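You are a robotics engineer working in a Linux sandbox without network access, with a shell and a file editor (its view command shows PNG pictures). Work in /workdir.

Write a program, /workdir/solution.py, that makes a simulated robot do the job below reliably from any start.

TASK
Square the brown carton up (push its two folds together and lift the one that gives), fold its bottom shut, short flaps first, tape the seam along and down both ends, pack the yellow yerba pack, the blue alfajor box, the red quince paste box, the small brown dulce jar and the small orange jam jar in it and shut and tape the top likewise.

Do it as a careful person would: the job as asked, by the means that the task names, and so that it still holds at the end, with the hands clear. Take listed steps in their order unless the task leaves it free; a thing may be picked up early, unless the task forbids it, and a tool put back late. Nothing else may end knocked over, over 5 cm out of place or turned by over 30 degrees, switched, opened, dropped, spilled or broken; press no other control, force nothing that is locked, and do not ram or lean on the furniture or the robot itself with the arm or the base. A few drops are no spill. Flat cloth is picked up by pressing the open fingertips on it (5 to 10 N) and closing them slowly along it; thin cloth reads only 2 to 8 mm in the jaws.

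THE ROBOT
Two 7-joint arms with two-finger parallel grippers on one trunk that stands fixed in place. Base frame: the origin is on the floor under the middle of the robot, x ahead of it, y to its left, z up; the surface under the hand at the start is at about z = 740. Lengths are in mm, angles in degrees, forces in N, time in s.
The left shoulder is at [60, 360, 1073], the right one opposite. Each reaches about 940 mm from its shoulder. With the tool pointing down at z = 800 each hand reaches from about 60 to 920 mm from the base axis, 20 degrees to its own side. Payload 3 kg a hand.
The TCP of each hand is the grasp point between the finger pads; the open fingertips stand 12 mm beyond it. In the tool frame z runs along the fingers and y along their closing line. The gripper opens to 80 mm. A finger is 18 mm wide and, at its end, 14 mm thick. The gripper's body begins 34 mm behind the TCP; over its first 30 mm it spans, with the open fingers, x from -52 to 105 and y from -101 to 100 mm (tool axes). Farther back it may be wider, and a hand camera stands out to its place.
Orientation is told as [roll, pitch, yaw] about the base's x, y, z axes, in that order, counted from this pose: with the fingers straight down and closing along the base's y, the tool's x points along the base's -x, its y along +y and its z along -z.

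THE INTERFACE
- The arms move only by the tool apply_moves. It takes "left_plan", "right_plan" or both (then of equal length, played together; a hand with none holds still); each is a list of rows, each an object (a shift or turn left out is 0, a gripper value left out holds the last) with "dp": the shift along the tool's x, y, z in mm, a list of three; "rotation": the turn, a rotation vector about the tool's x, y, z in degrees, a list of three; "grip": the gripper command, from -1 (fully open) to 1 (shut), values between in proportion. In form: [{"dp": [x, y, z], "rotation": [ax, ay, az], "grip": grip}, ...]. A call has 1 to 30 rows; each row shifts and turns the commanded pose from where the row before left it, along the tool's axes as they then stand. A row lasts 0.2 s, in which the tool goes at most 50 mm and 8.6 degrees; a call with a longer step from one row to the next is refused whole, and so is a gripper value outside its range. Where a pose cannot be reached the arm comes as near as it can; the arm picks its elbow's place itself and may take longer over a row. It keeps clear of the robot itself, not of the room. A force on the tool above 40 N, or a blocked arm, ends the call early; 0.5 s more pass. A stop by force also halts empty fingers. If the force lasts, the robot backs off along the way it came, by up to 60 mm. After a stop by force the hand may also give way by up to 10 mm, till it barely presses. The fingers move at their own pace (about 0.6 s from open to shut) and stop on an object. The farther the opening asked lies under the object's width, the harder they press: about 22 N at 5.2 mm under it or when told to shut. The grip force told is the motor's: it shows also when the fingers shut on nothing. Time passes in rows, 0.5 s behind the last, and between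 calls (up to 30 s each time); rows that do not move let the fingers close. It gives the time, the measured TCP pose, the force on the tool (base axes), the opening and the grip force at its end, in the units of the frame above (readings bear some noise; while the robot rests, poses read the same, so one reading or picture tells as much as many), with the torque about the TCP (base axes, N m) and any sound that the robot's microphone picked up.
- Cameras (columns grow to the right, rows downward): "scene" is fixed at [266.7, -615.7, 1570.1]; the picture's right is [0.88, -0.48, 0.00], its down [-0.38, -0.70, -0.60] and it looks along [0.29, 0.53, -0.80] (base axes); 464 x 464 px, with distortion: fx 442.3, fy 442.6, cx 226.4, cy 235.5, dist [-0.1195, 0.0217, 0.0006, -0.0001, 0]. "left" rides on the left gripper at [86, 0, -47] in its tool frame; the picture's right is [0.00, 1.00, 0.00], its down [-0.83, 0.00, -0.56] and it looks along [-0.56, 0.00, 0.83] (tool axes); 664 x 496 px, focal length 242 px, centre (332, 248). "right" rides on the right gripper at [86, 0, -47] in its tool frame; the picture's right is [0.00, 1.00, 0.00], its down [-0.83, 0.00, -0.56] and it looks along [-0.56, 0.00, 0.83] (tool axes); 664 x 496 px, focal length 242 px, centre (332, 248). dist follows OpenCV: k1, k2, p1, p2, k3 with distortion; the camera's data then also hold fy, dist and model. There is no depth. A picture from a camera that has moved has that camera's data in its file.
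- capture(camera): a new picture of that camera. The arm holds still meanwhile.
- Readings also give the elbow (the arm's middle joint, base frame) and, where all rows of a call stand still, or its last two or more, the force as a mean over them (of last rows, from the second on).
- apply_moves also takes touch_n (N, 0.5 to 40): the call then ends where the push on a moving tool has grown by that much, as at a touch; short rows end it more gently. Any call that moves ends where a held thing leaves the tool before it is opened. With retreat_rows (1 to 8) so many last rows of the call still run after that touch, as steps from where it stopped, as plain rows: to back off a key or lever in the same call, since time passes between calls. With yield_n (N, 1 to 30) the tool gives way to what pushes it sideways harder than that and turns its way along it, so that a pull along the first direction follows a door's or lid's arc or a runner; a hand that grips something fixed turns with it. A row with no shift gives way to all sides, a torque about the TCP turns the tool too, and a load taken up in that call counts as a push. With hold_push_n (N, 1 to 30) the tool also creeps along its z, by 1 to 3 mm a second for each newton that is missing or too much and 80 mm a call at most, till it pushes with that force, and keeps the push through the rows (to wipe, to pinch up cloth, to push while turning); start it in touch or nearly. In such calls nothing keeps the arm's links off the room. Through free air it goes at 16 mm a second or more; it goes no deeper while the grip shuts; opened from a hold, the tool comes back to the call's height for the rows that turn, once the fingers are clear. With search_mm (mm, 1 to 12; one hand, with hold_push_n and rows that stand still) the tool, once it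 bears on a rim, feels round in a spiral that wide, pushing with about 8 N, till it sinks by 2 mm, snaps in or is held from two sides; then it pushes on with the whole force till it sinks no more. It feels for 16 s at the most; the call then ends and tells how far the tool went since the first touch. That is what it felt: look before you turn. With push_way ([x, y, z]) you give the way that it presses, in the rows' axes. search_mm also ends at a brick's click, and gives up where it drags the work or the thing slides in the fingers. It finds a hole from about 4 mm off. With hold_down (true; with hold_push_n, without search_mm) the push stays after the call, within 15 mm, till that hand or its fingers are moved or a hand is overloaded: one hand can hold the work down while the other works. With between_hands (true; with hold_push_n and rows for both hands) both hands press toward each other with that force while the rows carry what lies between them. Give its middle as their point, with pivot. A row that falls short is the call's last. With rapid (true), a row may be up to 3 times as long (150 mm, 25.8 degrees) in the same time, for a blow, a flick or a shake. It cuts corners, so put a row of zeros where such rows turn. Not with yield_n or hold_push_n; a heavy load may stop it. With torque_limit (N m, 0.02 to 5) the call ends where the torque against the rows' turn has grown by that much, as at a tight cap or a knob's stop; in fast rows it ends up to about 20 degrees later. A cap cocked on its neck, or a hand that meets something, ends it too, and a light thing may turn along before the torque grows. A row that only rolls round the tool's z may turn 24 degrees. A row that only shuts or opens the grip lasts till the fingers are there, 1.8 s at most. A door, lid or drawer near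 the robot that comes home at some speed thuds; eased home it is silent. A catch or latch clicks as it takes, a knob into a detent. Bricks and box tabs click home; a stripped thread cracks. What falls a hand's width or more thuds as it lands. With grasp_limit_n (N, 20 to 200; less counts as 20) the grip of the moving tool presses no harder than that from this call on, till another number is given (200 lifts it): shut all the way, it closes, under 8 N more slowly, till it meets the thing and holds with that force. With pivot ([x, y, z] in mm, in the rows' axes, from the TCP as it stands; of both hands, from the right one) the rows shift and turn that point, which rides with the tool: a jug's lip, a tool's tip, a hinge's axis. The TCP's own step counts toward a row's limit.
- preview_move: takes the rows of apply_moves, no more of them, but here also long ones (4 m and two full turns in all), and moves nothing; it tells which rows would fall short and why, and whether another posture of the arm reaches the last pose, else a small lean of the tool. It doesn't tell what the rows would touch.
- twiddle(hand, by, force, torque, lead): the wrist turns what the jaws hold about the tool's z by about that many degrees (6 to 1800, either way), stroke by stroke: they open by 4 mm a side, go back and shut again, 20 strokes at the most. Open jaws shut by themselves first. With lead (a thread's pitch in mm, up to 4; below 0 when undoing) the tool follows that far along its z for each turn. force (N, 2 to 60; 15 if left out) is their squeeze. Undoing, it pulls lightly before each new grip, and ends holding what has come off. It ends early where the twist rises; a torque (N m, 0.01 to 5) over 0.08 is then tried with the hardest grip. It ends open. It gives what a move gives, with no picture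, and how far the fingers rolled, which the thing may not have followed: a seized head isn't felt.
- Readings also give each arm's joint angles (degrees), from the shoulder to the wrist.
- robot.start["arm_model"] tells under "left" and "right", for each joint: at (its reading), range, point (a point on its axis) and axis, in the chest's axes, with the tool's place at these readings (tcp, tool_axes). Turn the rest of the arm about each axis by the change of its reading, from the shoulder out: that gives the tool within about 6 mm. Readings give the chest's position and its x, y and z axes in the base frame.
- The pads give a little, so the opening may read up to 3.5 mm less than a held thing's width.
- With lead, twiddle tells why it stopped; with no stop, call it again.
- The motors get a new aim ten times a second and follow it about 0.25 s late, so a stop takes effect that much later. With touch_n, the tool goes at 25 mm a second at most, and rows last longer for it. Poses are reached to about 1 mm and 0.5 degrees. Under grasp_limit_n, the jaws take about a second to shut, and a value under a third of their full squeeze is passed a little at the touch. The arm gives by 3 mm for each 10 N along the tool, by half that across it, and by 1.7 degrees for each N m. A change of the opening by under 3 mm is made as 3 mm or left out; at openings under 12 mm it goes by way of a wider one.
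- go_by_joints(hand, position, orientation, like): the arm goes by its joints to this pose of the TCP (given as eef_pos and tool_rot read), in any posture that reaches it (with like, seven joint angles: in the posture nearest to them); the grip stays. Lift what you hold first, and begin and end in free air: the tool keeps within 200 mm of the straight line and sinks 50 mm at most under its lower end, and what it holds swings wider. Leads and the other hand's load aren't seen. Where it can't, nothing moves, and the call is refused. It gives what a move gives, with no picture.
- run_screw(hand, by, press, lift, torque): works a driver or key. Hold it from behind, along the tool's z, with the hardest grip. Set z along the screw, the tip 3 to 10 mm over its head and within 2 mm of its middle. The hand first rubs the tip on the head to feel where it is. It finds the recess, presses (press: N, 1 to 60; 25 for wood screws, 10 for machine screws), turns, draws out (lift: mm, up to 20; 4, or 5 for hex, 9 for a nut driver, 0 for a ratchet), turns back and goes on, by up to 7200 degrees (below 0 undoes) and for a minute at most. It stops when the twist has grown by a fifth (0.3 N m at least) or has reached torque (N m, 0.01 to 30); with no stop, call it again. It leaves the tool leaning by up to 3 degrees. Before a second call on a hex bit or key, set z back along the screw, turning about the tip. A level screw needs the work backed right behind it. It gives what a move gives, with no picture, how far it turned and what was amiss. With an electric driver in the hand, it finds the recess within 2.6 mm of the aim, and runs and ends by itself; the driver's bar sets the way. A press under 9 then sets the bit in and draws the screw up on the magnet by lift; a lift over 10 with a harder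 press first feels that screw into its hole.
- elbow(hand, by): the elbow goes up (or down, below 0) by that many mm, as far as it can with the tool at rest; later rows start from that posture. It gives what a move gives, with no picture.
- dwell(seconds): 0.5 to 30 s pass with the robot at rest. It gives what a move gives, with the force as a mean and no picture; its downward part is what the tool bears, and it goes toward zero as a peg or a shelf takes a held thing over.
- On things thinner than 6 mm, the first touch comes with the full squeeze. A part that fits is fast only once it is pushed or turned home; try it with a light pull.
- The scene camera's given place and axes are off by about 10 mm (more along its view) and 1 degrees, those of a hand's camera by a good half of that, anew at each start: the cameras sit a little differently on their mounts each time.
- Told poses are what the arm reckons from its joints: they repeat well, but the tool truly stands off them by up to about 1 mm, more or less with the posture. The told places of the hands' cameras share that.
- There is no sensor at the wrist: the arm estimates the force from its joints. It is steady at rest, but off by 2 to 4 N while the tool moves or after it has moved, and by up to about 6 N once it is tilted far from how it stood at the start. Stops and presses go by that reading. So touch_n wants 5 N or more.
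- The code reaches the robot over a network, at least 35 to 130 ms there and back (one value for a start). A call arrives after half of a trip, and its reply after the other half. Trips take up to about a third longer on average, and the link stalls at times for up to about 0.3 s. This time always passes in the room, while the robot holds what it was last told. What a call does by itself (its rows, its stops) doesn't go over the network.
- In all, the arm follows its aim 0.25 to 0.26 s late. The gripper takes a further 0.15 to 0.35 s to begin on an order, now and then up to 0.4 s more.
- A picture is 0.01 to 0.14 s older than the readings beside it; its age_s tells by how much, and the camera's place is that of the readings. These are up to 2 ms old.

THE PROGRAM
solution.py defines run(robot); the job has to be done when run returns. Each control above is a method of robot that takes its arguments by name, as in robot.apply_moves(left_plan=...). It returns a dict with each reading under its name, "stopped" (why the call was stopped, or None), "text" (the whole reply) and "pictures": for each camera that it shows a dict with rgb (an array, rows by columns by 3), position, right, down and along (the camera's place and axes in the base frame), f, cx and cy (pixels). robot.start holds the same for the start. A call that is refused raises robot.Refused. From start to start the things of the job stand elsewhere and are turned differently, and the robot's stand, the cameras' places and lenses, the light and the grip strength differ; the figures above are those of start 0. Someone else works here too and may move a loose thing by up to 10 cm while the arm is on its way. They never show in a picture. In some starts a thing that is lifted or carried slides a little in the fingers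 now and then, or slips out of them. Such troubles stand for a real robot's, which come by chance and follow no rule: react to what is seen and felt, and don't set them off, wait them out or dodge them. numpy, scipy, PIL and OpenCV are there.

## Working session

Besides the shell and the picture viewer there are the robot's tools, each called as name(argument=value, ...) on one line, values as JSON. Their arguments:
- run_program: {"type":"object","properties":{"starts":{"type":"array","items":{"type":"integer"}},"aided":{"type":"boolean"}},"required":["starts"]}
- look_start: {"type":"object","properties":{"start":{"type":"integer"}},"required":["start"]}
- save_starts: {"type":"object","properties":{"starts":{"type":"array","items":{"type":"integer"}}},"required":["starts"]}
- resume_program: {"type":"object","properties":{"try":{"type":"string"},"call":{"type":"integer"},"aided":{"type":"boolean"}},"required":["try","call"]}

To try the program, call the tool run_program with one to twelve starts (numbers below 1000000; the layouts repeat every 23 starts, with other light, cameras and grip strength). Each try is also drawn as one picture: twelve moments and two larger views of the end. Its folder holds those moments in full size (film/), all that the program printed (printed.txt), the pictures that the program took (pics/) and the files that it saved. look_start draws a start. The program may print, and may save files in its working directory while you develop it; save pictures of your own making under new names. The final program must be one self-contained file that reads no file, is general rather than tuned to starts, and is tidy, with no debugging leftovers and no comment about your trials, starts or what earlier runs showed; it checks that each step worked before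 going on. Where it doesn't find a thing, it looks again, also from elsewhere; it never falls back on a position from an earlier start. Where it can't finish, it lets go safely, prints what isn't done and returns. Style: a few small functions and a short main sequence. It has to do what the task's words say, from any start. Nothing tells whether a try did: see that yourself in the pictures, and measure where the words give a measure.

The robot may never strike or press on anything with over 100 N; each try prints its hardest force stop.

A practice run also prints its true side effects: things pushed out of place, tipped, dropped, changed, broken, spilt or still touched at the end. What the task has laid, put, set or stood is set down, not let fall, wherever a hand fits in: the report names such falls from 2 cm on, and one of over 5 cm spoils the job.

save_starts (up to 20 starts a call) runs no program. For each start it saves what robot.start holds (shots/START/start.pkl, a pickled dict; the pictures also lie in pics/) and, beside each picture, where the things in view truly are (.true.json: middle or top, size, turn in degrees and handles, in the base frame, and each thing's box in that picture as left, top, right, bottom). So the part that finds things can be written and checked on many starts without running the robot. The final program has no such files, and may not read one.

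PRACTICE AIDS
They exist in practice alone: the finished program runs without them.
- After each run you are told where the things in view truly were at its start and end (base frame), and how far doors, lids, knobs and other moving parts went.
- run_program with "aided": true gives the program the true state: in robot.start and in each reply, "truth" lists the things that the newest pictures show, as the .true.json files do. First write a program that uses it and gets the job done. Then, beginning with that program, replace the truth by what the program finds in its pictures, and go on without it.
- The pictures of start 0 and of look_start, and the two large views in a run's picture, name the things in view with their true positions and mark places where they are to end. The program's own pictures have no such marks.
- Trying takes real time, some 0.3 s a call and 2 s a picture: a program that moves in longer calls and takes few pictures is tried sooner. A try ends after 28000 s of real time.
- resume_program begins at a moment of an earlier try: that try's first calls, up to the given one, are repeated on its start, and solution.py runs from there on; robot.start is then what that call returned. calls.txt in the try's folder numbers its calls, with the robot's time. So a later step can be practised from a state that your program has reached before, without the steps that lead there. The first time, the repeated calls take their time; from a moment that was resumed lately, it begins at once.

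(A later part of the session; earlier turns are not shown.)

```bash
cd /workdir/dev; cat src/f_steps.py
```

```text
# ---------------------------------------------------------------- the steps

def scatter(xs, ys, yaws):
    return np.random.default_rng(0).uniform(*np.array([xs, ys, yaws]).T, (1200, 3))


def easiest(scene, choices):
    """Of several ways to work on the carton, the strokes that leave the arms and the hands most room."""
    def room(strokes):
        hands = np.vstack([swept(poses, HAND_BALLS) for poses in joined(strokes).values()])
        return min(best_courses(strokes, blocks)[0], least_gap(hands, blocks))
    blocks = scene.blocks(scene.carton)
    return max(choices, key=room)


def squaring_site(scene):
    """Where the flat carton can be opened and taken up; the place where it lies is preferred."""
    here = np.array([*scene.carton.pose[:2, 3], heading(scene.carton.pose)])
    places = np.vstack([here, scatter((max(scene.edge + 70, 420), 700), (-330, -50), (-30, 30))])
    costs = 0.03 * norm((places - here) * [1, 1, 3]) + 8 * (np.arange(len(places)) > 0) + 0.1 * np.maximum(510 - places[:, 0], 0)
    tube = shift(0, -slid(90))
    room = np.vstack([swept([shift(0, -slid(a))], skin(tube_parts(a)[:1])) for a in (2, 135)])
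    return scene.choose_site(places, costs, [squaring_strokes(0), standing_up_strokes(tube, 80, tube @ rz(90))[:4]], room,
                             skin(tube_parts(2)[:1]))


def make_room(scene):
    for _ in range(3):
        site = squaring_site(scene)
        if apart(site, scene.carton.pose) < 8:
            return
        strokes = drag_strokes(scene.carton.pose, site)
        scene.reach(strokes, 80)
        scene.rig.follow(strokes[:2])
        scene.rig.move(strokes[2][1], strokes[2][0], hold_push_n=11)
        scene.rig.follow(strokes[3:])
        scene.expect(site)


def square(scene):
    rig, carton = scene.rig, scene.carton
    scene.expect()
    if carton.shape[0] < 10:
        make_room(scene)
    if carton.shape[0] < 68:
        start = carton.shape[0] * (carton.shape[0] > 10)
        strokes = at(carton.pose, squaring_strokes(start))
        scene.reach(strokes, 80)
        rig.grip(['left'], 50)
        rig.follow(strokes[:4])
        rig.move(strokes[4][1], strokes[4][0], touch_n=8)
        rig.follow(strokes[5:])
        scene.expect(carton.pose @ shift(0, slid(start) - slid(90)), shape=(80,))
    require(68 <= carton.shape[0] < 110, 'the carton has not stayed square')


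def carry(scene, strokes, opening):
    rig = scene.rig
    scene.reach(strokes, opening)
    rig.follow(strokes[:2])
    free = rig.force['left'] - rig.force['right']
    rig.follow(strokes[2:3])
    require(norm(rig.force['left'] - rig.force['right'] - free) > 6, 'the hands do not hold the carton')
    rig.follow(strokes[3:])


def stand_up(scene):
    carton = scene.carton
    places = scatter((max(scene.edge + 100, 450), 650), (-260, -80), (70, 100))
    costs = 0.03 * norm((places - [530, -170, 85]) * [1, 1, 3]) + 0.3 * np.maximum(scene.edge + 135 - places[:, 0], 0)
    tasks = [standing_up_strokes(rz(-90), 90, np.eye(4))[4:], bottom_ends_strokes()]
    site = scene.choose_site(places, costs, tasks, np.array([[0, 0, z, 150] for z in (30, 130)]))
    carry(scene, standing_up_strokes(carton.pose, carton.shape[0], site), 70)
    scene.expect(site, standing(BOTTOM_UP), (0, 0, 0, 0))


def edge_contrast(views, pose, yaw):
    """The step in brightness where the free edge of a short bottom flap lies once it is folded in."""
    flaps = [pose @ rz(yaw) @ shift(0, 122, BOTTOM_UP - 3) @ rx(angle) for angle in range(70, 111, 2)]
    points = np.array([apply(flap, box(range(-40, 41, 10), [0], (75, 87))) for flap in flaps])
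    light = np.log([pick(view.smooth, view.project(points)).sum(-1) + 0.03 for view in views])
    return np.median(light[..., ::2] - light[..., 1::2], -1).min(0).max()


def fold_bottom_ends(scene):
    carton = scene.carton
    strokes = at(carton.pose, bottom_ends_strokes())
    scene.reach(strokes, 80)
    scene.rig.follow(strokes)
    views = scene.expect(shape=(0, 0, 86, 86))
    require(all(edge_contrast(views, carton.pose, yaw) > 0.25 for yaw in (-90, 90)), 'a short bottom flap has not stayed down')
    carton.shape = *carton.shape[:2], 86, 86


def working_site(scene, height):
    """Where the upper flaps can be worked; the seam points at the right shoulder, which keeps the arms apart."""
    def bearing(places): return np.degrees(np.arctan2(places[:, 1] - SHOULDER[1], places[:, 0] - SHOULDER[0]))
    carton = scene.carton
    places = scatter((max(scene.edge + 102, 390), max(scene.edge + 140, 590)), (-300, -40), (-12, 22))
    places[:, 2] += bearing(places)
    places[0] = *carton.pose[:2, 3], heading(carton.pose)
    costs = 0.02 * norm(places[:, :2] - [520, -160]) + 0.15 * np.maximum(scene.edge + 145 - places[:, 0], 0)
    costs += 0.03 * np.maximum(places[:, 2] - bearing(places) - 5, 0) ** 2 + 4 * (np.arange(len(places)) > 0)
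    tasks = [taping_strokes(height)]
    if height == BOTTOM_UP:
        tasks, flaps = tasks + [bottom_sides_strokes()], (0, 0, 0, 0)
    else:
        sides, flaps = top_sides_strokes(), (-70, -70, 0, 0)
        tasks += [spreading_strokes(), top_ends_strokes() + sides[2:5:2], sides[:2],
                  *(packing_strokes(name, PACKING[name][1][0]) for name in GOODS)]
        grasps = [block(thing.pose, (-35, 35), (-108, 108), (0, 300)) for thing in scene.others() if thing.name in list(GOODS)[:3]]
        walls = skin([box((-126, 126), (-128, 128), [100])])
        costs -= [min(least_gap(swept([place(x, y, TABLE, yaw)], walls), grasps), 0) / 2 for x, y, yaw in places]
    guns = swept([pose @ inv(GUN_GRASP) for pose in joined(tasks[0])['right']], GUN_BALLS)
    room = np.vstack([guns, skin(standing(UPRIGHT)(*flaps))])
    return scene.choose_site(places, costs, tasks, room, skin(carton.model(*carton.shape)[:1]))


def slide(scene, height):
    rig, carton = scene.rig, scene.carton
    site = working_site(scene, height)
    if apart(site, carton.pose) < 8:
        return
    strokes = easiest(scene, [sliding_strokes(carton.pose, site, height, camera) for camera in (0, 180)])
    scene.reach(strokes, 45)
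    rig.follow(strokes[:1])
    rig.grip(['left'], 0, 20)
    rig.follow(strokes[1:2])
    rig.grip(['left'], 30)
    rig.follow(strokes[2:])
    scene.expect(site)
    require(apart(carton.pose, site) < 30, 'the carton has not followed the hand')


def fold_bottom_sides(scene):
    strokes = at(scene.carton.pose, bottom_sides_strokes())
    scene.reach(strokes, 50)
    scene.rig.follow(strokes)
    scene.expect(shape=(53, 53, 88, 88))
    require(min(scene.carton.shape[:2]) > 35, 'a long bottom flap has not stayed folded')


def hover(scene, thing, hand, choose, opening, then=()):
    """Brings a hand over a thing and makes sure that it is still there. Returns the chosen poses: over it, at it, ..."""
    thing.on_table = True
    for _ in range(5):
        (poses, *details), seen = choose(), thing.pose
        errand = [(40, {hand: poses})], opening, *scene.others(scene.things['leaflet'])
        scene.approach(*errand, then=then)
        scene.find(thing, [scene.look(hand)], [hand])
        if apart(thing.pose, seen) < 15:
            if apart(scene.rig.pose[hand], poses[0]) > 10:
                scene.approach(*errand, then=then)
            return [thing.pose @ inv(seen) @ pose for pose in poses], *details
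    raise Trouble(f'the {thing.name} is not where it was seen')


def pick_up(scene, thing, hand, poses, width, body, limit):
    """Follows the poses, and shuts the fingers on the thing at the last but one."""
    rig, (grasp, lift) = scene.rig, inv(thing.pose) @ poses[-2:]
    rig.feel({hand: poses[:-1]}, 8)
    rig.grip([hand], 0, limit)
    require(-6 < rig.opening[hand] - width < 13, f'the fingers have missed the {thing.name}')
    scene.held[hand], rig.load[hand] = (thing, [grasp, lift], rig.opening[hand]), [swept([inv(grasp)], body)]
    thing.home, thing.on_table = thing.pose if thing.home is None else thing.home, False
    rig.move({hand: [raised(poses[-2], 10), poses[-1]]}, 20)


def release(scene, hand):
    rig = scene.rig
    rig.grip([hand], rig.opening[hand] + (10 if hand == 'left' else 35))
    scene.held.pop(hand)
    rig.load[hand] = ()


def put_back(scene, hand):
    """Sets the held thing down at its home."""
    rig, (thing, poses, _) = scene.rig, scene.held[hand]
    grasp, lift = thing.home @ poses
    rig.travel([(20, {hand: [lift, grasp]})], scene.blocks())
    rig.feel({hand: [raised(grasp, 22)]}, 8)
    rig.move({hand: [raised(grasp, -8)]}, 4, touch_n=6)
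    rig.grip([hand], rig.opening[hand] + 10)
    rig.grip([hand], 0, 20)                     # straightens what has twisted in the fingers
    release(scene, hand)
    thing.pose, thing.home, thing.on_table = thing.home, None, True
    rig.move({hand: [raised(grasp, 55), lift]}, 25)


def fetch_gun(scene, height):
    def choose():
        grasp = gun.pose @ GUN_GRASP
        return [[gun.pose @ shift(-45, -17, 160) @ DOWN, raised(grasp, 60), grasp, shift(40, -25, 115) @ grasp]]
    gun, then = scene.gun, at(scene.carton.pose, taping_strokes(height))
    pick_up(scene, gun, 'right', *hover(scene, gun, 'right', choose, 55, then), 21, GUN_BALLS, 200)


def tape_shares(views, pose, height):
    """How much of the seam, and of the way down the near and the far end, is redder than the card on both sides."""
    def redder(view, line):
        rgb = pick(view.smooth, view.project(apply(pose, line[:, None] + box([0], (-44, 0, 44), [0])))) + 0.01
        red = np.log(rgb[..., 0] / rgb[..., 1])
        return red[:, 1] - red[:, ::2].max(1) > 0.05

    ends = [box([x], [0], range(height - 30, height - 3, 2)) for x in (-124, 124)]
    lines = zip([box(range(-114, 115, 3), [0], [height + 4]), *ends], ((0, 0, 1), (-1, 0, 0), (1, 0, 0)))
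    return [np.mean(np.any([redder(view, line) for view in views
                            if (apply(inv(pose), view.pose[:3, 3]) - line[0]) @ normal > 0], 0)) for line, normal in lines]


def lay_tape(scene, height):
    """One strip; the left hand keeps the flaps down and the carton in its place."""
    rig, carton = scene.rig, scene.carton
    strokes = at(carton.pose, taping_strokes(height))
    scene.reach(strokes, 80)
    rig.follow(strokes[1:3])
    require(any('rip' in rig.follow(at(carton.pose, taping_strokes(height, press)[3:5])) for press in (0, 5, 10)),
            'the tape does not stick')
    rig.follow(strokes[5:6])
    rig.move(strokes[6][1], strokes[6][0], touch_n=7)
    longer = rig.pose['right'][2, 3] - strokes[6][1]['right'][0][2, 3] - 9.5     # the touch tells how the gun is held
    rig.follow(at(carton.pose, taping_strokes(height, longer=longer))[7:])
    carton.shape = 90, 90, 90, 90


def is_taped(scene, height):
    """Whether tape holds the flaps shut, along the seam and down both ends. Glare can hide it in some views."""
    carton, views = scene.carton, scene.expect()
    for turn in (0, -35, 25) if min(carton.shape[:2]) > 78 else ():
        views += scene.watch(carton, turn=turn) if turn else []
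        seam, *ends = tape_shares(views, carton.pose, height)
        if seam > 0.93 and min(ends) > 0.7:
            return True
    return False


def tape(scene, height):
    if 'right' not in scene.held:
        if min(scene.carton.shape[:2]) > 78 and is_taped(scene, height):
            return
        fetch_gun(scene, height)
    lay_tape(scene, height)
    put_back(scene, 'right')
    require(is_taped(scene, height), 'no tape holds the flaps along the seam and down both ends')


def shift_for_flip(scene):
    carton = scene.carton
    places = scatter((max(scene.edge + 102, 420), max(scene.edge + 150, 600)), (-260, -100), (-10, 20))
    places[0] = *carton.pose[:2, 3], heading(carton.pose)
    costs = 0.02 * norm(places[:, :2] - places[0, :2]) + 0.15 * np.maximum(scene.edge + 145 - places[:, 0], 0)
    walls, centre = skin(carton.model(*carton.shape)[:1]), shift(0, 0, BOTTOM_UP / 2)
    room = swept([raised(centre, 78) @ ry(turn) @ inv(centre) for turn in range(0, 181, 30)], walls)
    site = scene.choose_site(places, costs + 4 * (np.arange(len(places)) > 0), [flipping_strokes()], room, walls)
    if apart(site, carton.pose) > 8:
        strokes = easiest(scene, [shifting_strokes(carton.pose, site, diagonal, camera) for diagonal in (1, -1) for camera in (0, 180)])
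        scene.reach(strokes, 80)
        scene.rig.follow(strokes)
        scene.expect(site)
        require(apart(carton.pose, site) < 30, 'the carton has not followed the hands')


def flip(scene):
    carton = scene.carton
    carry(scene, at(carton.pose, flipping_strokes()), 50)
    views = scene.expect(None, standing(UPRIGHT), (0, 0, 0, 0))
    if tape_shares(views, carton.pose, BOTTOM_UP)[0] > 0.7:
        carton.model, carton.shape = standing(BOTTOM_UP), (90, 90, 90, 90)
        raise Trouble('the carton is still bottom up')


def spread(scene):
    strokes = at(scene.carton.pose, spreading_strokes())
    scene.reach(strokes, 50)
    scene.rig.follow(strokes)
    scene.expect(shape=(-32, -32, 0, 0))
    require(max(scene.carton.shape[:2]) < -20, 'a long top flap has not stayed out of the way')


def hand_round(width):
    """The balls of a hand that is opened round something of this width."""
    fingers = [(0, side * (width / 2 + 15), z, 10) for side in (-1, 1) for z in (3, -15)]
    return np.vstack([HAND_BALLS[HAND_BALLS[:, 2] < -20], fingers])


def choose_grasp(scene, thing):
    """The best way to take a good so that it can be packed: the hand's poses, the hold for the carton, and if it is easy."""
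    _, length, width, height = GOODS[thing.name]
    hand, found = hand_round(width), []
    for rank, hold in enumerate(PACKING[thing.name][1]):
        inside = best_courses(at(scene.carton.pose, packing_strokes(thing.name, hold)), [])[0]
        for yaw in range(0, 360, 180 if length > width else 20):
            for lean in range(-30, 31, 6):
                z = TRAY_FLOOR + height - GRIP_DEPTH - abs(lean) / 4
                grasp = thing.pose @ place(0, 0, z, yaw) @ rx(lean) @ ry(hold[1]) @ DOWN
                poses = [grasp @ shift(0, 0, -75), grasp, shift(-20, 10, 110) @ grasp]
                room = 10 + 2 * least_gap(swept(poses[:2], hand), scene.blocks(thing, scene.things['tray']))
                found.append((min(inside, room, 20), abs(lean) / 2 + 1.5 * rank, poses, hold, room > 6 and abs(lean) <= 12))
    best, chosen = -999, None
    for hope, cost, poses, hold, easy in sorted(found, key=lambda f: f[1] - f[0]):
        margin = margin_of('left', poses) if hope - cost > best else -999
        if min(hope, margin) - cost > best:
            best, chosen = min(hope, margin) - cost, (poses, hold, easy and margin > 6)
    return chosen


def take(scene, thing):
    """Picks a good up with the left hand. Returns the hold for the carton."""
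    _, length, width, height = GOODS[thing.name]
    poses, hold, _ = hover(scene, thing, 'left', lambda: choose_grasp(scene, thing), width + 18)
    body = np.array([(side * (length - width) / 2, 0, TRAY_FLOOR + height / 2, 40) for side in (-1, 0, 1)])
    pick_up(scene, thing, 'left', poses, width - 2, body, 20)
    return hold


def move_aside(scene, jar, thing):
    """Sets a jar on a spot of the tray that has room for it and the hand, far from the thing."""
    def merit(home):
        hand = swept(home @ scene.held['left'][1], hand_round(GOODS[jar.name][2]))
        gap = least_gap(np.vstack([hand, [*home[:2, 3], TABLE + 40, 30]]), scene.blocks(tray, table=False))
        return 10 * min(gap, 25) + norm(home[:3, 3] - thing.pose[:3, 3])

    tray = scene.things['tray']
    take(scene, jar)
    jar.home = max((shift(*spot) for spot in apply(tray.pose, box(range(-55, 56, 10), range(-105, 106, 10), [0]))), key=merit)
    put_back(scene, 'left')


def draw_in(scene, thing):
    """Draws a good towards the middle of the tray, as far as the way is free."""
    rig, tray, (_, length, width, _) = scene.rig, scene.things['tray'], GOODS[thing.name]
    poses, *_ = hover(scene, thing, 'left', lambda: choose_grasp(scene, thing), width + 26)
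    body, way = skin([box((-length / 2, length / 2), (-width / 2 - 15, width / 2 + 15), [30])]), np.eye(4)
    for share in np.linspace(0.1, 1, 10):
        farther = shift(*share * (tray.middle() - thing.middle())[:2])
        if least_gap(swept([farther @ thing.pose], body), scene.blocks(thing, tray, table=False)) < 3:
            break
        way = farther
    rig.feel({'left': poses[:2]}, 8)
    rig.grip(['left'], 0, 20)
    rig.move({'left': [raised(poses[1], 5), raised(way @ poses[1], 5), way @ poses[1]]}, 10)
    rig.grip(['left'], width + 26)
    rig.move({'left': [way @ poses[0]]}, 18)
    thing.pose = way @ thing.pose


def clear_the_way(scene, thing):
    """While a good is hard to take, the jars next to it are moved aside, and then it is drawn in."""
    jars = [jar for jar in scene.others(thing) if 'jar' in jar.name and norm(jar.middle() - thing.middle()) < 110]
    for jar in sorted(jars, key=lambda jar: -jar.middle()[1]):
        if not choose_grasp(scene, thing)[2]:
            move_aside(scene, jar, thing)
    if not choose_grasp(scene, thing)[2] and 40 < norm((thing.middle() - scene.things['tray'].middle())[:2]) < 160:
        draw_in(scene, thing)


def seen_inside(view, pose, name):
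    """How well the best patch in the carton shows the top of this good."""
    colour, length, width, height = GOODS[name]
    xs, colour = (range(-100, 101, 5), colour) if length > width else (range(-20, 46, 5), 'shaded ' + colour)
    patches = box(xs, range(-60, 61, 5), [3.5 + height])[:, None] + drum(0, 0, min(width / 2 - 8, 14), [0])
    return pick(view.likeness(colour), view.project(apply(pose, patches))).mean(1).max()


def is_packed(scene, name):
    scene.rig.grip(['left'], 80)
    views = [scene.look(hand) for hand in HANDS]
    scene.find(scene.carton, views)
    return seen_inside(views[0], scene.carton.pose, name) > 0.58


def shove(scene, name, hold):
    """Pushes a box on to its place in the carton, where the hand is too wide to set it down.

    The alfajor box leans on the inner flap's edge at first and may creep to the wall, so it is pushed there as well.
    """
    for lane in [WALL_HOLDS[hold[2]], hold] if name == 'alfajor box' else [hold]:
        scene.rig.grip(['left'], 0)
        scene.rig.follow(at(scene.carton.pose, shoving_strokes(name, lane)))
        for share in (0.5, 1, 0.5):
            scene.rig.grip(['left'], share * PACKING[name][3])


def pack(scene, name):
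    rig, carton, thing = scene.rig, scene.carton, scene.things[name]
    if not thing.on_table:                      # it has left the fingers in an earlier attempt, perhaps in the carton
        scene.approach(at(carton.pose, [(30, {'left': [slot(0, 270, 0, 0, 18, -1)]})]), 80)
        if is_packed(scene, name):
            return
    clear_the_way(scene, thing)
    hold = take(scene, thing)
    strokes = at(carton.pose, packing_strokes(name, hold))
    scene.approach(strokes, None, carton)
    rig.feel(strokes[0][1], 10, 15)
    rig.move(strokes[1][1], 3, touch_n=6)
    require(rig.opening['left'] > GOODS[name][2] - 10, f'the {name} has left the fingers')
    release(scene, 'left')
    rig.move({'left': [rig.aim['left'] @ shift(0, 0, -25)]}, 15)
    rig.follow(strokes[2:3])
    if PACKING[name][2]:
        shove(scene, name, hold)
    rig.follow(strokes[3:])
    require(is_packed(scene, name), f'the {name} is not in the carton')


def fold_top(scene):
    rig, carton = scene.rig, scene.carton
    scene.expect()
    ends, sides = at(carton.pose, top_ends_strokes()), at(carton.pose, top_sides_strokes())
    scene.reach(ends + sides[2:5:2], 80)
    rig.follow(ends)
    scene.approach([(20, {'left': [rig.aim['left']]})] + sides, 50, carton, kept=['left'])
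    rig.follow(sides[:4])
    rig.grip(['left'], 50)
    rig.follow(sides[4:])
    scene.expect(shape=(50, 50, 60, 60))
    require(min(carton.shape[:2]) > 25, 'a long top flap has not stayed folded')


STEPS = [('look round', Scene.survey), ('square the carton', square), ('stand it bottom up', stand_up),
         ('fold the short bottom flaps', fold_bottom_ends), ('slide it round', slide, BOTTOM_UP),
         ('fold the long bottom flaps', fold_bottom_sides), ('tape the bottom', tape, BOTTOM_UP),
         ('set it straight', shift_for_flip), ('turn it upright', flip),
         ('slide it into reach', slide, UPRIGHT), ('open the top', spread),
         *((f'pack the {name}', pack, name) for name in GOODS), ('shut the top', fold_top),
         ('tape the top', tape, UPRIGHT)]


def let_go(scene):
    """Puts back what the hands still hold, and takes them up from the work."""
    rig = scene.rig
    rig.rest(1)
    for hand in HANDS:
        if hand in scene.held and rig.opening[hand] < scene.held[hand][2] - 6:
            release(scene, hand)
        if hand not in scene.held:
            rig.grip([hand], max(rig.opening[hand] + 10, 30))
            rig.move({hand: [rig.pose[hand] @ shift(0, 0, -20)]}, 10)
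    for hand in HANDS:
        rig.nudge([hand], (0, 0, np.clip(TABLE + 300 - rig.pose[hand][2, 3], 0, 200)), step=15)
    for hand in list(scene.held):
        put_back(scene, hand)


def succeeds(scene, name, step, *details):
    """Tries a step up to six times, with a new look at the carton after each failure."""
    for attempt in range(6):
        try:
            if attempt and scene.carton.on_table:
                scene.expect()
            step(scene, *details)
            return True
        except Trouble as trouble:
            print(f'Trying to {name}: {trouble}.')
        try:
            let_go(scene)
        except Trouble as trouble:
            print(f'Letting go: {trouble}.')
    return False


def run(robot):
    scene = Scene(Rig(robot))
    for k, step in enumerate(STEPS):
        if not succeeds(scene, *step):
            print('Not done:', ', '.join(name for name, *_ in STEPS[k:]))
            return
    print('The carton is packed and taped.')
```

```bash
cd /workdir/dev; cat src/c_things.py; cat src/x_dev.py; cat b.sh; cat exp5.py; cat pk.py
```

```text
# ---------------------------------------------------------------- the things, as convex parts above the table

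GOODS = {'yerba pack': ('yellow', 115, 55, 60), 'alfajor box': ('blue', 110, 52, 52), 'quince box': ('red', 75, 32, 45),
         'dulce jar': ('white', 51, 51, 68), 'jam jar': ('orange', 51, 51, 68)}
TRAY_FLOOR = 5
BOTTOM_UP, UPRIGHT = 181, 101       # the height of the walls' upper edge


def tube_parts(angle):
    """The carton on a long wall, opened by the angle; y points to the fold that stays down, x to the top flaps."""
    def walls(half, inset):
        rise = shift(0, -160 * cos(angle), 160 * sin(angle))
        frames = ((shift(0, 120, 3.5) @ rx(180), 240), (shift(0, -120, 3.5) @ rx(180 - angle), 160),
                  (rise @ shift(0, -120, 3.5), 240), (rise @ shift(0, 120, 3.5) @ rx(-angle), 160))
        return np.vstack([apply(frame, box((-half, half), (inset, length - inset), (0, 3.5))) for frame, length in frames])
    return [walls(130.5, 3), walls(50.5, 0)]


def standing(height):
    """The standing carton, x along it, by how far its upper flaps are folded in: left, right, far and near."""
    def ring(long, short, zs):
        return np.vstack([box((-long, long), (-83.3, 83.3), zs), box((-123, 123), (-short, short), zs)])

    def parts(*angles):
        hinges = ((0, 81.75, 117.5, 0.5), (180, 81.75, 117.5, 0.5), (-90, 122, 77, -3), (90, 122, 77, -3))
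        return [np.vstack([ring(119.5, 80, (height - UPRIGHT, height)), ring(113, 76, [0])])] + [
            apply(rz(yaw) @ shift(0, out, height + up) @ rx(angle), box((-half, half), (-1.75, 1.75), (0, 81)))
            for (yaw, out, half, up), angle in zip(hinges, angles)]
    return parts


class Thing:
    """Something on the table: its colour, the parts that have it, the boxes to keep clear of, and its last known place."""

    def __init__(self, name, colour, model, boxes=None, shape=(), turn=90):
        self.name, self.colour, self.model, self.fixed, self.shape, self.turn = name, colour, model, boxes, shape, turn
        self.pose, self.on_table = None, False
        self.home = None                            # from where it was taken, until it is put back

    def boxes(self):
        corners = np.vstack(self.model(*self.shape))
        local = self.fixed or [(np.eye(4), *zip(corners.min(0), corners.max(0)))]
        return [(self.pose @ frame, *spans) for frame, *spans in local]

    def middle(self):
        return np.mean([apply(frame, box(*spans)) for frame, *spans in self.boxes()], (0, 1))


def good(name):
    colour, length, width, height = GOODS[name]
    top, half = TRAY_FLOOR + height, np.array([[-length, length], [-width, width]]) / 2
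    if length > width:
        shown, boxes = box(*half - [-0.7, 0.7], (TRAY_FLOOR + 1, top - 1)), [(np.eye(4), *half, (0, top))]
    else:
        shown = drum(0, 0, width / 2 - 1, (top - (4 if colour == 'white' else 28), top - 2.5))
        boxes = [(rz(yaw), half[0], 0.42 * half[1], (0, top)) for yaw in range(0, 180, 45)]
    return Thing(name, colour, lambda: [shown], boxes, turn=90 * (length > width))


def inventory():
    return [Thing('carton', 'card', tube_parts, shape=(2,), turn=50),
            Thing('leaflet', 'white', lambda: [apply(ry(36), box((0, 2), (-210, 210), (0, 328)))],
                  [(ry(36), (0, 60), (-210, 210), (0, 328))], turn=20),
            Thing('tape gun', 'red', lambda: [box((-152, -23.8), (-27, -7), (16, 44)), drum(36.3, 9.3, 38, (53.4, 53.9))],
                  [(np.eye(4), (-153, -20), (-30, -4), (0, 45)), (np.eye(4), (-19, 89), (-45, 63), (0, 58)),
                   (np.eye(4), (80, 153), (-63, 10), (0, 58))]),
            *map(good, GOODS),
            Thing('tray', 'green', lambda: [np.vstack([drum(x, y, 15, (0, 12)) for x in (-85, 85) for y in (-135, 135)])])]


import json, pickle, base64, time, traceback
np.set_printoptions(suppress=True, precision=1, linewidth=200)
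TRUE = {'carton': 'brown carton', 'leaflet': 'carton leaflet', 'tape gun': 'red tape gun', 'tray': 'green parts tray', 'yerba pack': 'yellow yerba pack', 'alfajor box': 'blue alfajor box',
        'quince box': 'red quince paste box', 'dulce jar': 'small brown dulce jar', 'jam jar': 'small orange jam jar'}
LOG = open('log.txt', 'w')
def log(*a): print(*a, file=LOG, flush=True)
class Spy:
    def __init__(self, robot, n):
        self.r, self.start, self.Refused, self.n, self.T, self.seen, self.pics = robot, robot.start, robot.Refused, n, {}, {}, {}
        self.note(robot.start); self.fmax = 0
    def note(self, rep):
        self.last = rep; self.grip = rep.get('right_grip_force', getattr(self, 'grip', 0))
        for t in rep.get('truth', []): self.T[t['name']] = t; self.seen[t['name']] = self.n
    def __getattr__(self, name):
        def call(**k):
            self.n += 1
            try: rep = getattr(self.r, name)(**k)
            except self.Refused as e: log('REFUSED', self.n, name, str(e)[:200], {a: np.round(b).tolist() for a, b in k.items() if a in ('position', 'like')}); raise
            self.note(rep)
            if name == 'capture': self.pics[self.n] = dict(self.T)
            else:
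                f = [np.round(rep[h + '_wrist_force']).astype(int).tolist() for h in HANDS]; self.fmax = max(self.fmax, *norm(np.array(f)))
                heard = [l for l in rep['text'].splitlines() if l.startswith('heard')]
                log(' ', self.n, name[:5], *[str(np.round(rep[h + '_joint angles']).astype(int).tolist()).replace(' ', '') for h in HANDS if h + '_plan' in k and name == 'apply_moves'], ''.join(h[0] for h in HANDS if h + '_plan' in k) or k.get('hand', ''), *[str(x).replace(' ', '') for x in f], rep['left_opening'], rep['right_opening'], (rep['stopped'] or '')[:150], *heard)
            return rep
        return call
def flaps(T):
    return ' '.join(n.split()[3][0].upper() + n.split()[2][0] + f"{t['now']:.0f}" for n, t in sorted(T.items(), key=lambda i: i[0].split()[::-1]) if n.startswith('brown carton') and n.endswith('flap') and 'now' in t) + \
        ''.join(f" w{t['now']:.0f}" for n, t in T.items() if n == 'brown carton left wall' and 'now' in t)
_spot, _find = Scene.spot, Scene.find
def spot(self, thing, views, anywhere):
    RECORDS.append(dict(dump(self, 0), name=thing.name, anywhere=anywhere, truth=dict(self.rig.robot.T), seen=dict(self.rig.robot.seen), views=[v.tag for v in views]))
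    r = _spot(self, thing, views, anywhere); self.qs.append(round(float(r[2]), 2)); return r
RECORDS, _look = [], Scene.look
def look(self, hand):
    v = _look(self, hand); v.tag = (len(self.rig.robot.pics), hand, cv2.imencode('.png', v.robot)[1].tobytes()); return v
Scene.look = look
def find(self, thing, views=None, hands=HANDS):
    self.qs = []; spy = self.rig.robot
    try: return _find(self, thing, views, hands)
    finally:
        t = spy.T.get(TRUE[thing.name]); err = ''
        if t and thing.pose is not None:
            d = apply(inv(thing.pose), t['centre'])[:2]; a = wrap(t['yaw'] - heading(thing.pose), 180)
            if thing.name == 'carton':
                if thing.model is tube_parts: a = wrap(a + 90, 180)
                else:
                    w = [apply(inv(thing.pose), spy.T[n]['centre'])[:2] for n in ('brown carton', 'brown carton back wall', 'brown carton left wall', 'brown carton right wall') if spy.n - spy.seen.get(n, -9) < 2]
                    d = np.mean([p - np.sign(p) * ([0, 81.75] if abs(p[1]) > abs(p[0]) else [121.75, 0]) for p in w], 0) if w else d
            err = f"err {d} {0 if 'jar' in thing.name else a:.1f}" + (f" age{spy.n - spy.seen[t['name']]}" if spy.n - spy.seen[t['name']] > 1 else '')
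        log('F', spy.n, thing.name, None if thing.pose is None else np.round([*thing.pose[:2, 3], heading(thing.pose)]), np.round(thing.shape) if len(thing.shape) else '', self.qs, err, flaps(spy.T) if thing.name == 'carton' else '')
Scene.spot, Scene.find = spot, find
_cs = Scene.choose_site
def cs(self, *a):
    s = _cs(self, *a); log('SITE', np.round([*s[:2, 3], heading(s)])); return s
Scene.choose_site = cs
_move = Rig.move
def _loud_move(self, plan, *a, **k):
    try: return _move(self, plan, *a, **k)
    except Trouble: log('TROUBLE', [l[:260] for l in self.reply['text'].splitlines() if 'short' in l or 'stop' in l][:2], self.q['left'].round(), self.q['right'].round(), [np.round(self.gaps(h, self.q[h][None], [])).ravel().tolist() for h in HANDS]); raise
Rig.move = _loud_move
def dump(scene, k):
    return dict(k=k, n=scene.rig.robot.n, edge=scene.edge, cams={h: (c.mount, c.gain) for h, c in scene.cameras.items()}, things={n: (t.pose if t.on_table or n == 'carton' else None, t.shape) for n, t in scene.things.items()},
                last={n: t.pose for n, t in scene.things.items()}, height=None if scene.carton.model is tube_parts else scene.carton.model(0, 0, 0, 0)[0][:, 2].max(), aim=scene.rig.aim)
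def restore(scene, S):
    scene.edge, scene.top = S['edge'], TABLE; scene.rig.aim = S['aim']
    for h, c in scene.cameras.items(): c.mount, c.gain = S['cams'][h]
    for n, t in scene.things.items(): t.pose, t.shape = S['things'][n]; t.on_table = t.pose is not None
    if S['height']: scene.carton.model = standing(int(S['height']))
def logged(f):
    def g(*a):
        r = f(*a); log('V', f.__name__, np.round(np.array(r, float), 2).tolist()); return r
    return g
tape_shares, seen_inside, edge_contrast = logged(tape_shares), logged(seen_inside), logged(edge_contrast)
def in_hand(rig):
    if not IN_HAND: return
    spy = rig.robot; spy.capture(camera='right'); t = spy.T['red tape gun']; G = inv(rig.pose['right'] @ inv(GUN_GRASP))
    log('G', spy.n, apply(G, t['centre']) - [0, 0, 29], apply(G, t['handles'][0]) - [-93, -17, 29], 'grip', spy.grip)
_follow = Rig.follow
def follow(self, strokes):
    heard = _follow(self, strokes)
    if len(self.load['right']) and any('right' in plan for _, plan in strokes): in_hand(self)
    return heard
Rig.follow = follow
_reach = Scene.reach
def reach(self, *a):
    self.qs = []; _reach(self, *a); log('R', self.qs)
Scene.reach = reach
RESUME, LAST, IN_HAND = None, 99, True
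def run(robot):
    S = RESUME and pickle.loads(base64.b64decode(RESUME))
    spy = Spy(robot, S['n'] if S else 0); scene = Scene(Rig(spy)); t0 = time.time()
    if S: restore(scene, S)
    def loud(step):
        def f(*a):
            try: step(*a)
            except Trouble as e: log('RETRY', spy.n, e); raise
        return f
    try:
        for k, (name, step, *details) in enumerate(STEPS):
            if S and k < S['k']: continue
            if k > LAST: break
            pickle.dump(dump(scene, k), open(f'state{k}.pkl', 'wb')); log('STEP', k, name, spy.n); spy.fmax = 0
            require(succeeds(scene, name, loud(step), *details), 'gave up')
            log('DONE', k, f'fmax {spy.fmax:.0f}')
        print('all done', spy.n, round(time.time() - t0))
    except Exception as e:
        log('FAILED', '' if isinstance(e, Trouble) else traceback.format_exc()[-900:]); print('failed at', name, spy.n, repr(e)[:200])
        for c in ('left', 'right', 'scene'): spy.capture(camera=c)
    open('npics.txt', 'w').write(str(len(spy.pics)))
    pickle.dump(RECORDS, open('records.pkl', 'wb'))
_ts = taping_strokes
def taping_strokes(height, press=0, longer=0):
    if longer or press: log('L', press, round(longer, 1))
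    return _ts(height, press, longer)
_take = take
def take(scene, thing):
    h = _take(scene, thing); log('H', thing.name, h, scene.rig.opening['left']); return h
#!/bin/bash
# b.sh [run step [last]] : dev build, optionally resuming
cd /workdir/dev/src; cat a_base.py b_cam.py c_things.py d_scene.py e_plans.py f_steps.py x_dev.py > /workdir/solution.py
if [ -n "$1" ] && [ "$1" != "-" ]; then f=$(ls -d /workdir/runs/$1*)/state$2.pkl; echo "RESUME = '$(base64 -w0 $f)'" >> /workdir/solution.py; python3 -c "import pickle;print('$(basename $(dirname $f))','call',pickle.load(open('$f','rb'))['n'])"; fi
if [ -n "$3" ]; then echo "LAST = $3" >> /workdir/solution.py; fi
python3 -c "compile(open('/workdir/solution.py').read(),'s','exec')"

def run(robot):
    S = pickle.loads(base64.b64decode(RESUME)); spy = Spy(robot, S['n']); scene = Scene(Rig(spy)); restore(scene, S); rig = scene.rig
    carton, name = scene.carton, 'alfajor box'
    def show(tag):
        for c in ('left', 'scene'): spy.capture(camera=c)
        t = spy.T[TRUE[name]]; F = carton.pose[:3, :3].T @ rig.force['left']
        log('X', tag, spy.n - spy.seen[TRUE[name]], apply(inv(carton.pose), t['centre']), round(wrap(t['yaw'] - heading(carton.pose) - 90, 180), 1), apply(inv(carton.pose), rig.pose['left'][:3, 3]), F, rig.opening['left'],
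            apply(inv(carton.pose), spy.T['brown carton']['centre']), {k: v for k, v in t.items() if k not in ('name', 'centre', 'box', 'yaw')})
    thing = scene.things[name]
    clear_the_way(scene, thing)
    hold = take(scene, thing); log('X hold', hold)
    strokes = at(carton.pose, packing_strokes(name, hold))
    scene.approach(strokes, None, carton); show('over')
    rig.feel(strokes[0][1], 10, 15); show('in')
    rig.move(strokes[1][1], 3, touch_n=6); show('down')
    release(scene, 'left'); show('released')
    rig.move({'left': [rig.aim['left'] @ shift(0, 0, -25)]}, 15)
    rig.follow(strokes[2:3]); show('up')
    rig.grip(['left'], 0)
    sh = at(carton.pose, shoving_strokes(name, hold[2]))
    rig.follow(sh[:1]); show('behind')
    a, b = sh[0][1]['left'][-1], sh[1][1]['left'][-1]
    for f in (0.33, 0.66, 1):
        rig.move({'left': [blend(a, b, f)]}, 5); show('shove')
    for share in (0.3, 0.5, 0.75, 1, 0.5):
        rig.grip(['left'], share * PACKING[name][3]); show(share)
from rp import *
import re
for d in sorted(sum([glob.glob(f'/workdir/runs/{p}') for p in sys.argv[1:]],[])):
    run=os.path.basename(d)
    if not os.path.exists(d+'/records.pkl'): continue
    L=open(d+'/log.txt').read(); done={int(k):None for k in re.findall(r'DONE (\d+)',L)}
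    steps={int(k):int(n) for k,n in re.findall(r'STEP (\d+) .* (\d+)\n',L)}
    R=[r for r in pickle.load(open(d+'/records.pkl','rb')) if r['name']=='carton']
    out=[]
    for k in (11,12,13,15):
        if k+1 not in steps: continue
        r=[r for r in R if r['n']<=steps[k+1]][-1]; P=true_pose(r,r['things']['carton'][0])
        if P is None: P=r['things']['carton'][0]
        names=list(GOODS)[k-11:k-10] if k<13 else list(GOODS)[:3] if k==13 else list(GOODS)[3:]
        for n in names:
            t=r['truth'][TRUE[n]]; p=apply(inv(P),t['centre']); a=wrap(t['yaw']-heading(P)-90,180)
            out.append(f"{n[0]}({p[0]:.0f},{p[1]:.0f}"+('' if 'jar' in n else f",{a:.0f}")+(f",z{p[2]:.0f}" if p[2]>42 else '')+')')
        out.append('|')
    print(run[:3],run[9:].rjust(3),*out)
```

```bash
cd /workdir/dev; cat src/d_scene.py; python3 pk.py '084_*' '088_*'
```

```text
# ---------------------------------------------------------------- knowing where things are

# places of the left and the right camera for looking round: x, y, z, yaw and pitch of the hand
LOOKOUTS = [((400, 200, 1250, 0, 15), (400, -300, 1250, 0, 15)), ((580, 20, 1200, 70, 0), (560, -600, 1200, 90, 10)),
            ((580, 200, 1170, 0, 15), (500, -600, 1170, 0, 15)), ((600, 400, 1200, -90, 10), (540, -130, 1200, -70, 0)),
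            ((520, 100, 1180, -40, -10), (520, -400, 1180, 10, -12)), ((380, 180, 1130, -30, -10), (380, -330, 1130, 20, -10))]


class Scene:
    """The robot's idea of the table and of what is on it."""

    def __init__(self, rig):
        self.rig, self.cameras = rig, {hand: Camera() for hand in HANDS}
        self.things = {thing.name: thing for thing in inventory()}
        self.carton, self.gun = self.things['carton'], self.things['tape gun']
        self.edge, self.top = 250, TABLE + 220      # until it is surveyed, the table counts as full
        self.held = {}                              # hand: the thing, the hand's poses at and over it, and its width

    def others(self, *left_out):
        return [thing for thing in self.things.values() if thing.on_table and thing not in left_out]

    def blocks(self, *left_out, table=True):
        top = [block(np.eye(4), (self.edge, 1400), (-1100, 600), (600, self.top))]
        return top * table + [block(*extent) for thing in self.others(*left_out) for extent in thing.boxes()]

    def look(self, hand):
        rig, other = self.rig, other_hand(hand)
        view = View(self.cameras[hand], rig.robot.capture(camera=hand)['pictures'][hand])
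        gap = rig.opening[hand] / 2
        own = [np.vstack([box((-11, 11), side * (gap + np.array([-3, 17])), [14]),
                          box((-13, 15), side * (gap + np.array([-3, 30])), [-38])]) for side in (-1, 1)]
        centres, radii = balls(other, rig.q[other], rig.load[other])
        view.mask_robot([apply(rig.pose[hand], points) for points in own + [box((-20, 0), (-100, 100), (-36, -34))]],
                        np.column_stack([centres, radii + 12]))
        return view

    def look_round(self):
        views = []
        for places in LOOKOUTS:
            poses = [place(x, y, z, yaw) @ ry(pitch) @ DOWN @ shift(-86, 0, 47) for x, y, z, yaw, pitch in places]
            self.rig.travel([(40, {hand: [pose] for hand, pose in zip(HANDS, poses)})], self.blocks())
            views += [self.look(hand) for hand in HANDS]
        return views

    def survey(self):
        self.rig.grip(HANDS, 80)
        views = self.look_round()
        calibrate(views, list(self.cameras.values()))
        lines = box(range(120, 600, 2), range(-700, 300, 20), [TABLE]).reshape(240, -1, 3)
        pale = sum(pick(view.likeness('pale'), view.project(lines)) for view in views).mean(1)
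        self.edge = 126 + 2 * int(np.argmax(pale[6:] - pale[:-6]))
        for thing in self.things.values():
            self.find(thing, views)
        self.top = TABLE

    def watch(self, thing, hands=HANDS, turn=0):
        """Pictures of a thing from above and from the side of each hand."""
        x, y, z = thing.middle()
        wide, height, plan = thing is self.carton, max(2 * z - TABLE + 90, TABLE + 320), {}
        for hand in hands:
            yaw = {'left': -110, 'right': 70}[hand] * wide + turn
            poses = [place(x, y, height, yaw + aside) @ shift(-60 - 170 * wide - back) @ ry(-15 * wide) @ DOWN
                     for back in (0, 100) for aside in (0, 20, -20, 40, -40, 60, -60)]
            plan[hand] = [next((pose for pose in poses if margin_of(hand, [pose], self.blocks()) > 12), poses[0])]
        self.approach([(40, plan)], 80)
        return [self.look(hand) for hand in hands]

    def spot(self, thing, views, anywhere):
        """Fits a thing to the views, leaving out what other things hide."""
        for view in views:
            def distance(item): return norm(item.middle() - view.pose[:3, 3])
            screens = [other for other in self.others(thing) if other.middle()[2] > TABLE + 12
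                       and (anywhere or distance(other) < distance(thing))]
            view.hidden = view.robot | view.cover([apply(frame, box(*spans)) for other in screens for frame, *spans in other.boxes()])
        area = box(range(self.edge - 20, self.edge + 780, 6), range(-950, 450, 6), [0])[:, :2] if anywhere else None
        guess = np.eye(4) if thing.pose is None else thing.pose
        pose, shape, quality = locate(views, thing.colour, thing.model, guess, thing.shape, area, thing.turn)
        return pose if thing.turn else shift(*pose[:3, 3]), shape, quality

    def find(self, thing, views=None, hands=HANDS):
        """Brings a thing's place and shape up to date, looking again from elsewhere if need be. Returns the views."""
        for attempt in range(4):
            if attempt or not views:
                views = self.look_round() if thing.pose is None or attempt == 3 else self.watch(thing, hands, (0, 30, -30)[attempt])
            found = [] if thing.pose is None else [self.spot(thing, views, False)]
            if not found or found[0][2] < 0.6:
                found.append(self.spot(thing, views, True))
            pose, shape, quality = max(found, key=lambda result: result[2])
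            if quality > (0.25 if thing.name == 'leaflet' else 0.45):
                thing.pose, thing.shape, thing.on_table = pose, shape, True
                return views
        raise Trouble(f'the {thing.name} is not to be found')

    def expect(self, pose=None, model=None, shape=None):
        """Looks for the carton as a step should have left it. Returns the views."""
        carton = self.carton
        before = carton.pose, carton.model, carton.shape
        carton.pose, carton.model, carton.shape = (old if new is None else new for old, new in zip(before, (pose, model, shape)))
        try:
            return self.find(carton)
        except Trouble:
            carton.pose, carton.model, carton.shape = before
            raise

    def approach(self, strokes, opening, *touched, kept=(), then=()):
        """Takes the hands round everything to where the strokes begin; empty ones are set to the opening."""
        empty = [hand for hand in joined(strokes) if hand not in (*kept, *self.held)]
        if empty:
            self.rig.grip(empty, opening)
        self.rig.travel(strokes, self.blocks(), self.blocks(*touched), kept, then)

    def reach(self, strokes, opening):
        """Approaches the carton, and makes sure that it has not been moved meanwhile."""
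        carton, seen = self.carton, self.carton.pose
        self.approach(strokes, opening, carton)
        views = [self.look(hand) for hand in HANDS]
        pose, _, quality = self.spot(carton, views, False)
        if quality < 0.4:
            pose, _, quality = self.spot(carton, views, True)
        if quality > 0.4 and apart(pose, seen) > 12:
            self.find(carton)
            require(apart(carton.pose, seen) < 8, 'the carton has been moved')
            self.approach(strokes, opening, carton)

    def choose_site(self, places, costs, tasks, spheres, slide=None):
        """The best of the places (x, y, yaw) for tasks made in the carton's frame: clear of all things, and in reach."""
        def margins(site):
            if slide is not None:
                gaps = [least_gap(swept([blend(self.carton.pose, site, f)], slide), things) for f in np.linspace(0, 1, 9)]
                yield 30 + 3 * (min(gaps) - min(gaps[0], 10))
            for k, strokes in enumerate(list(tasks)):       # the task that turned a place down last is tried first
                tasks.insert(0, tasks.pop(k))
                yield 1.5 * best_courses(at(site, strokes), everything)[0] + 3

        things, everything = self.blocks(self.carton, table=False) + BODY[1:], self.blocks(self.carton)
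        spheres = np.vstack([spheres] + [swept(poses, HAND_BALLS) for task in tasks for poses in joined(task).values()])
        sites = [place(x, y, TABLE, yaw) for x, y, yaw in places]
        hopes = np.array([min(least_gap(swept([site], spheres), things), 30) for site in sites]) - costs
        best, chosen = -999, None
        for k in np.argsort(-hopes):
            value = hopes[k]
            for margin in margins(sites[k]) if value > best else ():
                value = min(value, margin - costs[k])
                if value <= best:
                    break
            if value > best:
                best, chosen = value, sites[k]
        return chosen
084  27 y(-83,10,6) | a(84,3,-9) | y(-89,9,6) a(84,3,-9) q(-45,10,6) | d(15,-28) j(14,32) |
084  28 y(-84,12,3) | a(76,-20,-19) | y(-86,12,4) a(77,-21,-19) q(-42,10,4) | d(13,-32) j(19,29) |
084  29 y(-83,8,5) | a(86,2,-7) | y(-88,9,6) a(87,2,-7) q(-43,9,5) | d(16,-23) j(14,31) |
084  31 y(-83,7,6) | a(74,-19,-22) | y(-89,8,6) a(74,-19,-22) q(-44,10,6) | d(16,-29) j(15,32) |
084  33 y(-83,8,5) | a(74,-20,-23) | y(-88,8,5) a(74,-20,-23) q(-44,9,5) | d(15,-29) j(14,32) |
084  34 y(-88,10,5) | a(77,-20,-20) | y(-90,9,5) a(76,-20,-20) q(-46,10,5) | d(15,-28) j(14,32) |
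084  37 y(-84,7,6) | a(91,4,-2) | y(-87,7,5) a(91,5,-2) q(-42,8,6) | d(16,-24) j(15,31) |
084  39 y(-83,9,6) | a(71,-20,-27) | y(-87,9,6) a(72,-20,-27) q(-43,10,6) |
084  44 y(-86,6,4) | a(74,-15,-23) | y(-87,6,4) a(73,-15,-24) q(-43,9,5) |
084  45 y(-83,7,5) | a(85,2,-7) | y(-89,6,6) a(86,1,-7) q(-45,7,6) | d(13,-24) j(15,30) |
084  64 y(-83,4,6) | a(76,-20,-20) | y(-89,4,6) a(76,-20,-19) q(-46,8,6) | d(16,-30) j(14,30) |
084   7 y(-83,9,7) | a(81,-11,-13) | y(-86,8,6) a(81,-11,-13) q(-41,10,3) | d(15,-29) j(15,29) |
088  27 y(-89,10,5) | a(68,-3,-8) | y(-92,10,2) a(67,-2,-8) q(-46,10,-1) |
088  32 y(-86,6,6) | a(89,-13,-5) | y(-88,6,6) a(89,-12,-4) q(-44,8,7) | d(16,-26) j(14,31) |
088  39 y(-84,9,6) | a(76,-21,-19) | y(-87,6,6) a(77,-21,-19) q(-43,8,4) | d(16,-26) j(14,33) |
088  44 y(-90,6,5) | a(68,-4,-7) | y(-90,5,4) a(68,-4,-7) q(-44,9,6) | d(14,-32) j(16,31) |
088  46 y(-84,6,7) | a(80,0,-5) | y(-89,4,6) a(80,0,-5) q(-43,5,7) | d(16,-31) j(15,32) |
088  47 y(-84,6,5) | a(72,-1,-1) | y(-91,5,3) a(72,-1,-1) q(-45,8,6) | d(16,-29) j(12,31) |
088  49 y(-83,8,5) | a(71,2,1) | y(-87,7,6) a(71,3,1) q(-44,9,6) | d(16,-31) j(14,31) |
088  56 y(-88,9,6) | a(83,1,-7) | y(-88,9,6) a(84,1,-6) q(-43,9,4) | d(15,-30) j(15,32) |
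088  63 y(-83,11,5) | a(73,-25,0) | y(-93,12,1) a(74,-24,0) q(-47,10,4) | d(16,-28) j(17,35) |
088  65 y(-84,7,4) | a(69,0,-1) | y(-89,7,5) a(70,0,-1) q(-45,8,6) | d(16,-31) j(14,31) |
088  66 y(-83,9,5) | a(82,-6,-4) | y(-88,8,5) a(83,-6,-4) q(-43,8,4) | d(13,-25) j(15,33) |
088  82 y(-83,8,5) | a(67,-16,-10) | y(-89,7,5) a(68,-16,-10) q(-44,11,5) | d(14,-25) j(14,33) |
```

```bash
cd /workdir/runs; ls -d 08[3-8]* | tr '\n' ' '; for d in 085* 086* 087*; do echo $d; grep '^X' $d/log.txt | cut -c1-170; done; sed -n 1,3p 087*/calls.txt; tail -40 087*/calls.txt | cut -c1-100
```

```text
083_start7 084_start27 084_start28 084_start29 084_start31 084_start33 084_start34 084_start37 084_start39 084_start44 084_start45 084_start64 084_start7 085_start39 086_start39 087_start39 088_start27 088_start32 088_start39 088_start44 088_start46 088_start47 088_start49 088_start56 088_start63 088_start65 088_start66 088_start82 085_start39
X hold (-8, 12, -1)
X over 0 [ -0.7   8.4 271. ] -0.3 [  0.4   8.  290.2] [-1.1 -1.6  0.6] 52.1 [-6.1 81.  52. ] {'size': [110.0, 52.0, 52.0], 'tilt': 5, 'foot_top_z': [982.0, 1039.0]}
X in 0 [25.7  9.4 50. ] -0.3 [23.3  9.1 69.5] [-1.6 -1.5 -0.6] 52.1 [-6.1 81.  52. ] {'size': [110.0, 52.0, 52.0], 'tilt': 4, 'foot_top_z': [762.0, 818.0]}
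X down 0 [26.6  9.  33. ] -0.3 [23.9  8.7 52.3] [-1.  -1.1  2.2] 52.1 [-5.2 80.5 52. ] {'size': [110.0, 52.0, 52.0], 'tilt': 4, 'foot_top_z': [745.0, 800.0]}
X released 0 [26.5  6.8 32. ] -0.3 [24.1  8.9 52.1] [ 0.3 -1.3  3.1] 62.2 [-5.2 80.5 52. ] {'size': [110.0, 52.0, 52.0], 'tilt': 5, 'foot_top_z': [744.0, 801.0]}
X up 0 [30.   0.4 32. ] -1.3 [12.2  8.6 92.4] [ 0.4 -1.3  0.3] 62.2 [-5.2 80.5 52. ] {'size': [110.0, 52.0, 52.0], 'tilt': 6, 'foot_top_z': [744.0, 801.0]}
X behind 0 [ 33.9 -13.9  33. ] -6.3 [-23.7   7.9  52.2] [-0.8  0.6  1.9] 0.0 [-5.2 80.5 52. ] {'size': [110.0, 52.0, 52.0], 'tilt': 5, 'foot_top_z': [744.0, 802.0]}
X shove 0 [ 37.  -18.9  33. ] -9.3 [-11.3   8.5  51. ] [-1.  -0.9  0.4] 0.0 [-5.2 80.5 52. ] {'size': [110.0, 52.0, 52.0], 'tilt': 6, 'foot_top_z': [743.0, 802.0]}
X shove 0 [ 41.  -19.8  33. ] -9.3 [ 0.5  8.8 49.2] [-3.3 -2.1  1.2] 0.0 [-5.2 80.5 52. ] {'size': [110.0, 52.0, 52.0], 'tilt': 0, 'foot_top_z': [747.0, 799.0]}
X shove 0 [ 53.  -20.4  33. ] -13.3 [14.1  9.  46.7] [-0.7 -0.8 -0.2] 0.0 [-3.8 80.9 52. ] {'size': [110.0, 52.0, 52.0], 'tilt': 0, 'foot_top_z': [747.0, 799.0]}
X 0.3 0 [ 62.4 -21.9  33. ] -19.3 [14.2  9.  46.9] [0.5 0.4 0.4] 21.0 [-3.4 79.6 52. ] {'size': [110.0, 52.0, 52.0], 'tilt': 0, 'foot_top_z': [747.0, 799.0]}
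X 0.5 0 [ 67.8 -22.4  33. ] -23.3 [14.   9.1 47.1] [-1.2  0.7 -0.9] 34.9 [-2.5 79.1 52. ] {'size': [110.0, 52.0, 52.0], 'tilt': 0, 'foot_top_z': [747.0, 799.0]}
X 0.75 0 [ 74.9 -23.8  33. ] -26.3 [14.2  9.3 47.3] [-3.5  1.5  0.4] 52.7 [ 1.5 78.2 52. ] {'size': [110.0, 52.0, 52.0], 'tilt': 0, 'foot_top_z': [747.0, 799.0]}
X 1 0 [ 82.9 -25.7  33. ] -27.3 [14.4  8.8 47. ] [-1.6  0.9  1.3] 69.5 [10.  77.2 52. ] {'size': [110.0, 52.0, 52.0], 'tilt': 0, 'foot_top_z': [747.0, 799.0]}
X 0.5 0 [ 82.9 -25.7  33. ] -27.3 [14.5  8.8 47. ] [-0.1 -0.9 -2.1] 34.6 [10.  77.2 52. ] {'size': [110.0, 52.0, 52.0], 'tilt': 0, 'foot_top_z': [747.0, 799.0]}
086_start39
087_start39
1 1.3 s apply_moves
2 2.6 s go_by_joints
3 3.9 s go_by_joints
514 839.0 s apply_moves
515 840.5 s go_by_joints
516 842.1 s go_by_joints
517 843.6 s go_by_joints
518 845.3 s go_by_joints
519 846.8 s go_by_joints
520 848.1 s go_by_joints
521 849.4 s go_by_joints
522 850.2 s apply_moves
523 850.3 s capture
524 851.4 s apply_moves
525 852.4 s go_by_joints
526 853.2 s apply_moves
527 853.3 s capture
528 857.4 s apply_moves
529 859.2 s apply_moves
530 861.2 s apply_moves
531 862.8 s go_by_joints
532 864.4 s go_by_joints
533 865.9 s go_by_joints
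534 867.4 s go_by_joints
535 869.0 s go_by_joints
536 870.3 s go_by_joints
537 871.6 s go_by_joints
538 872.5 s apply_moves
539 882.7 s apply_moves
540 884.9 s apply_moves
541 885.9 s apply_moves
542 886.9 s apply_moves
543 888.1 s apply_moves
544 889.4 s apply_moves
545 891.4 s apply_moves
546 893.0 s apply_moves
547 893.8 s apply_moves
548 894.6 s apply_moves
549 895.5 s apply_moves
550 897.9 s apply_moves
551 899.5 s apply_moves
552 899.6 s capture
553 899.7 s capture
```

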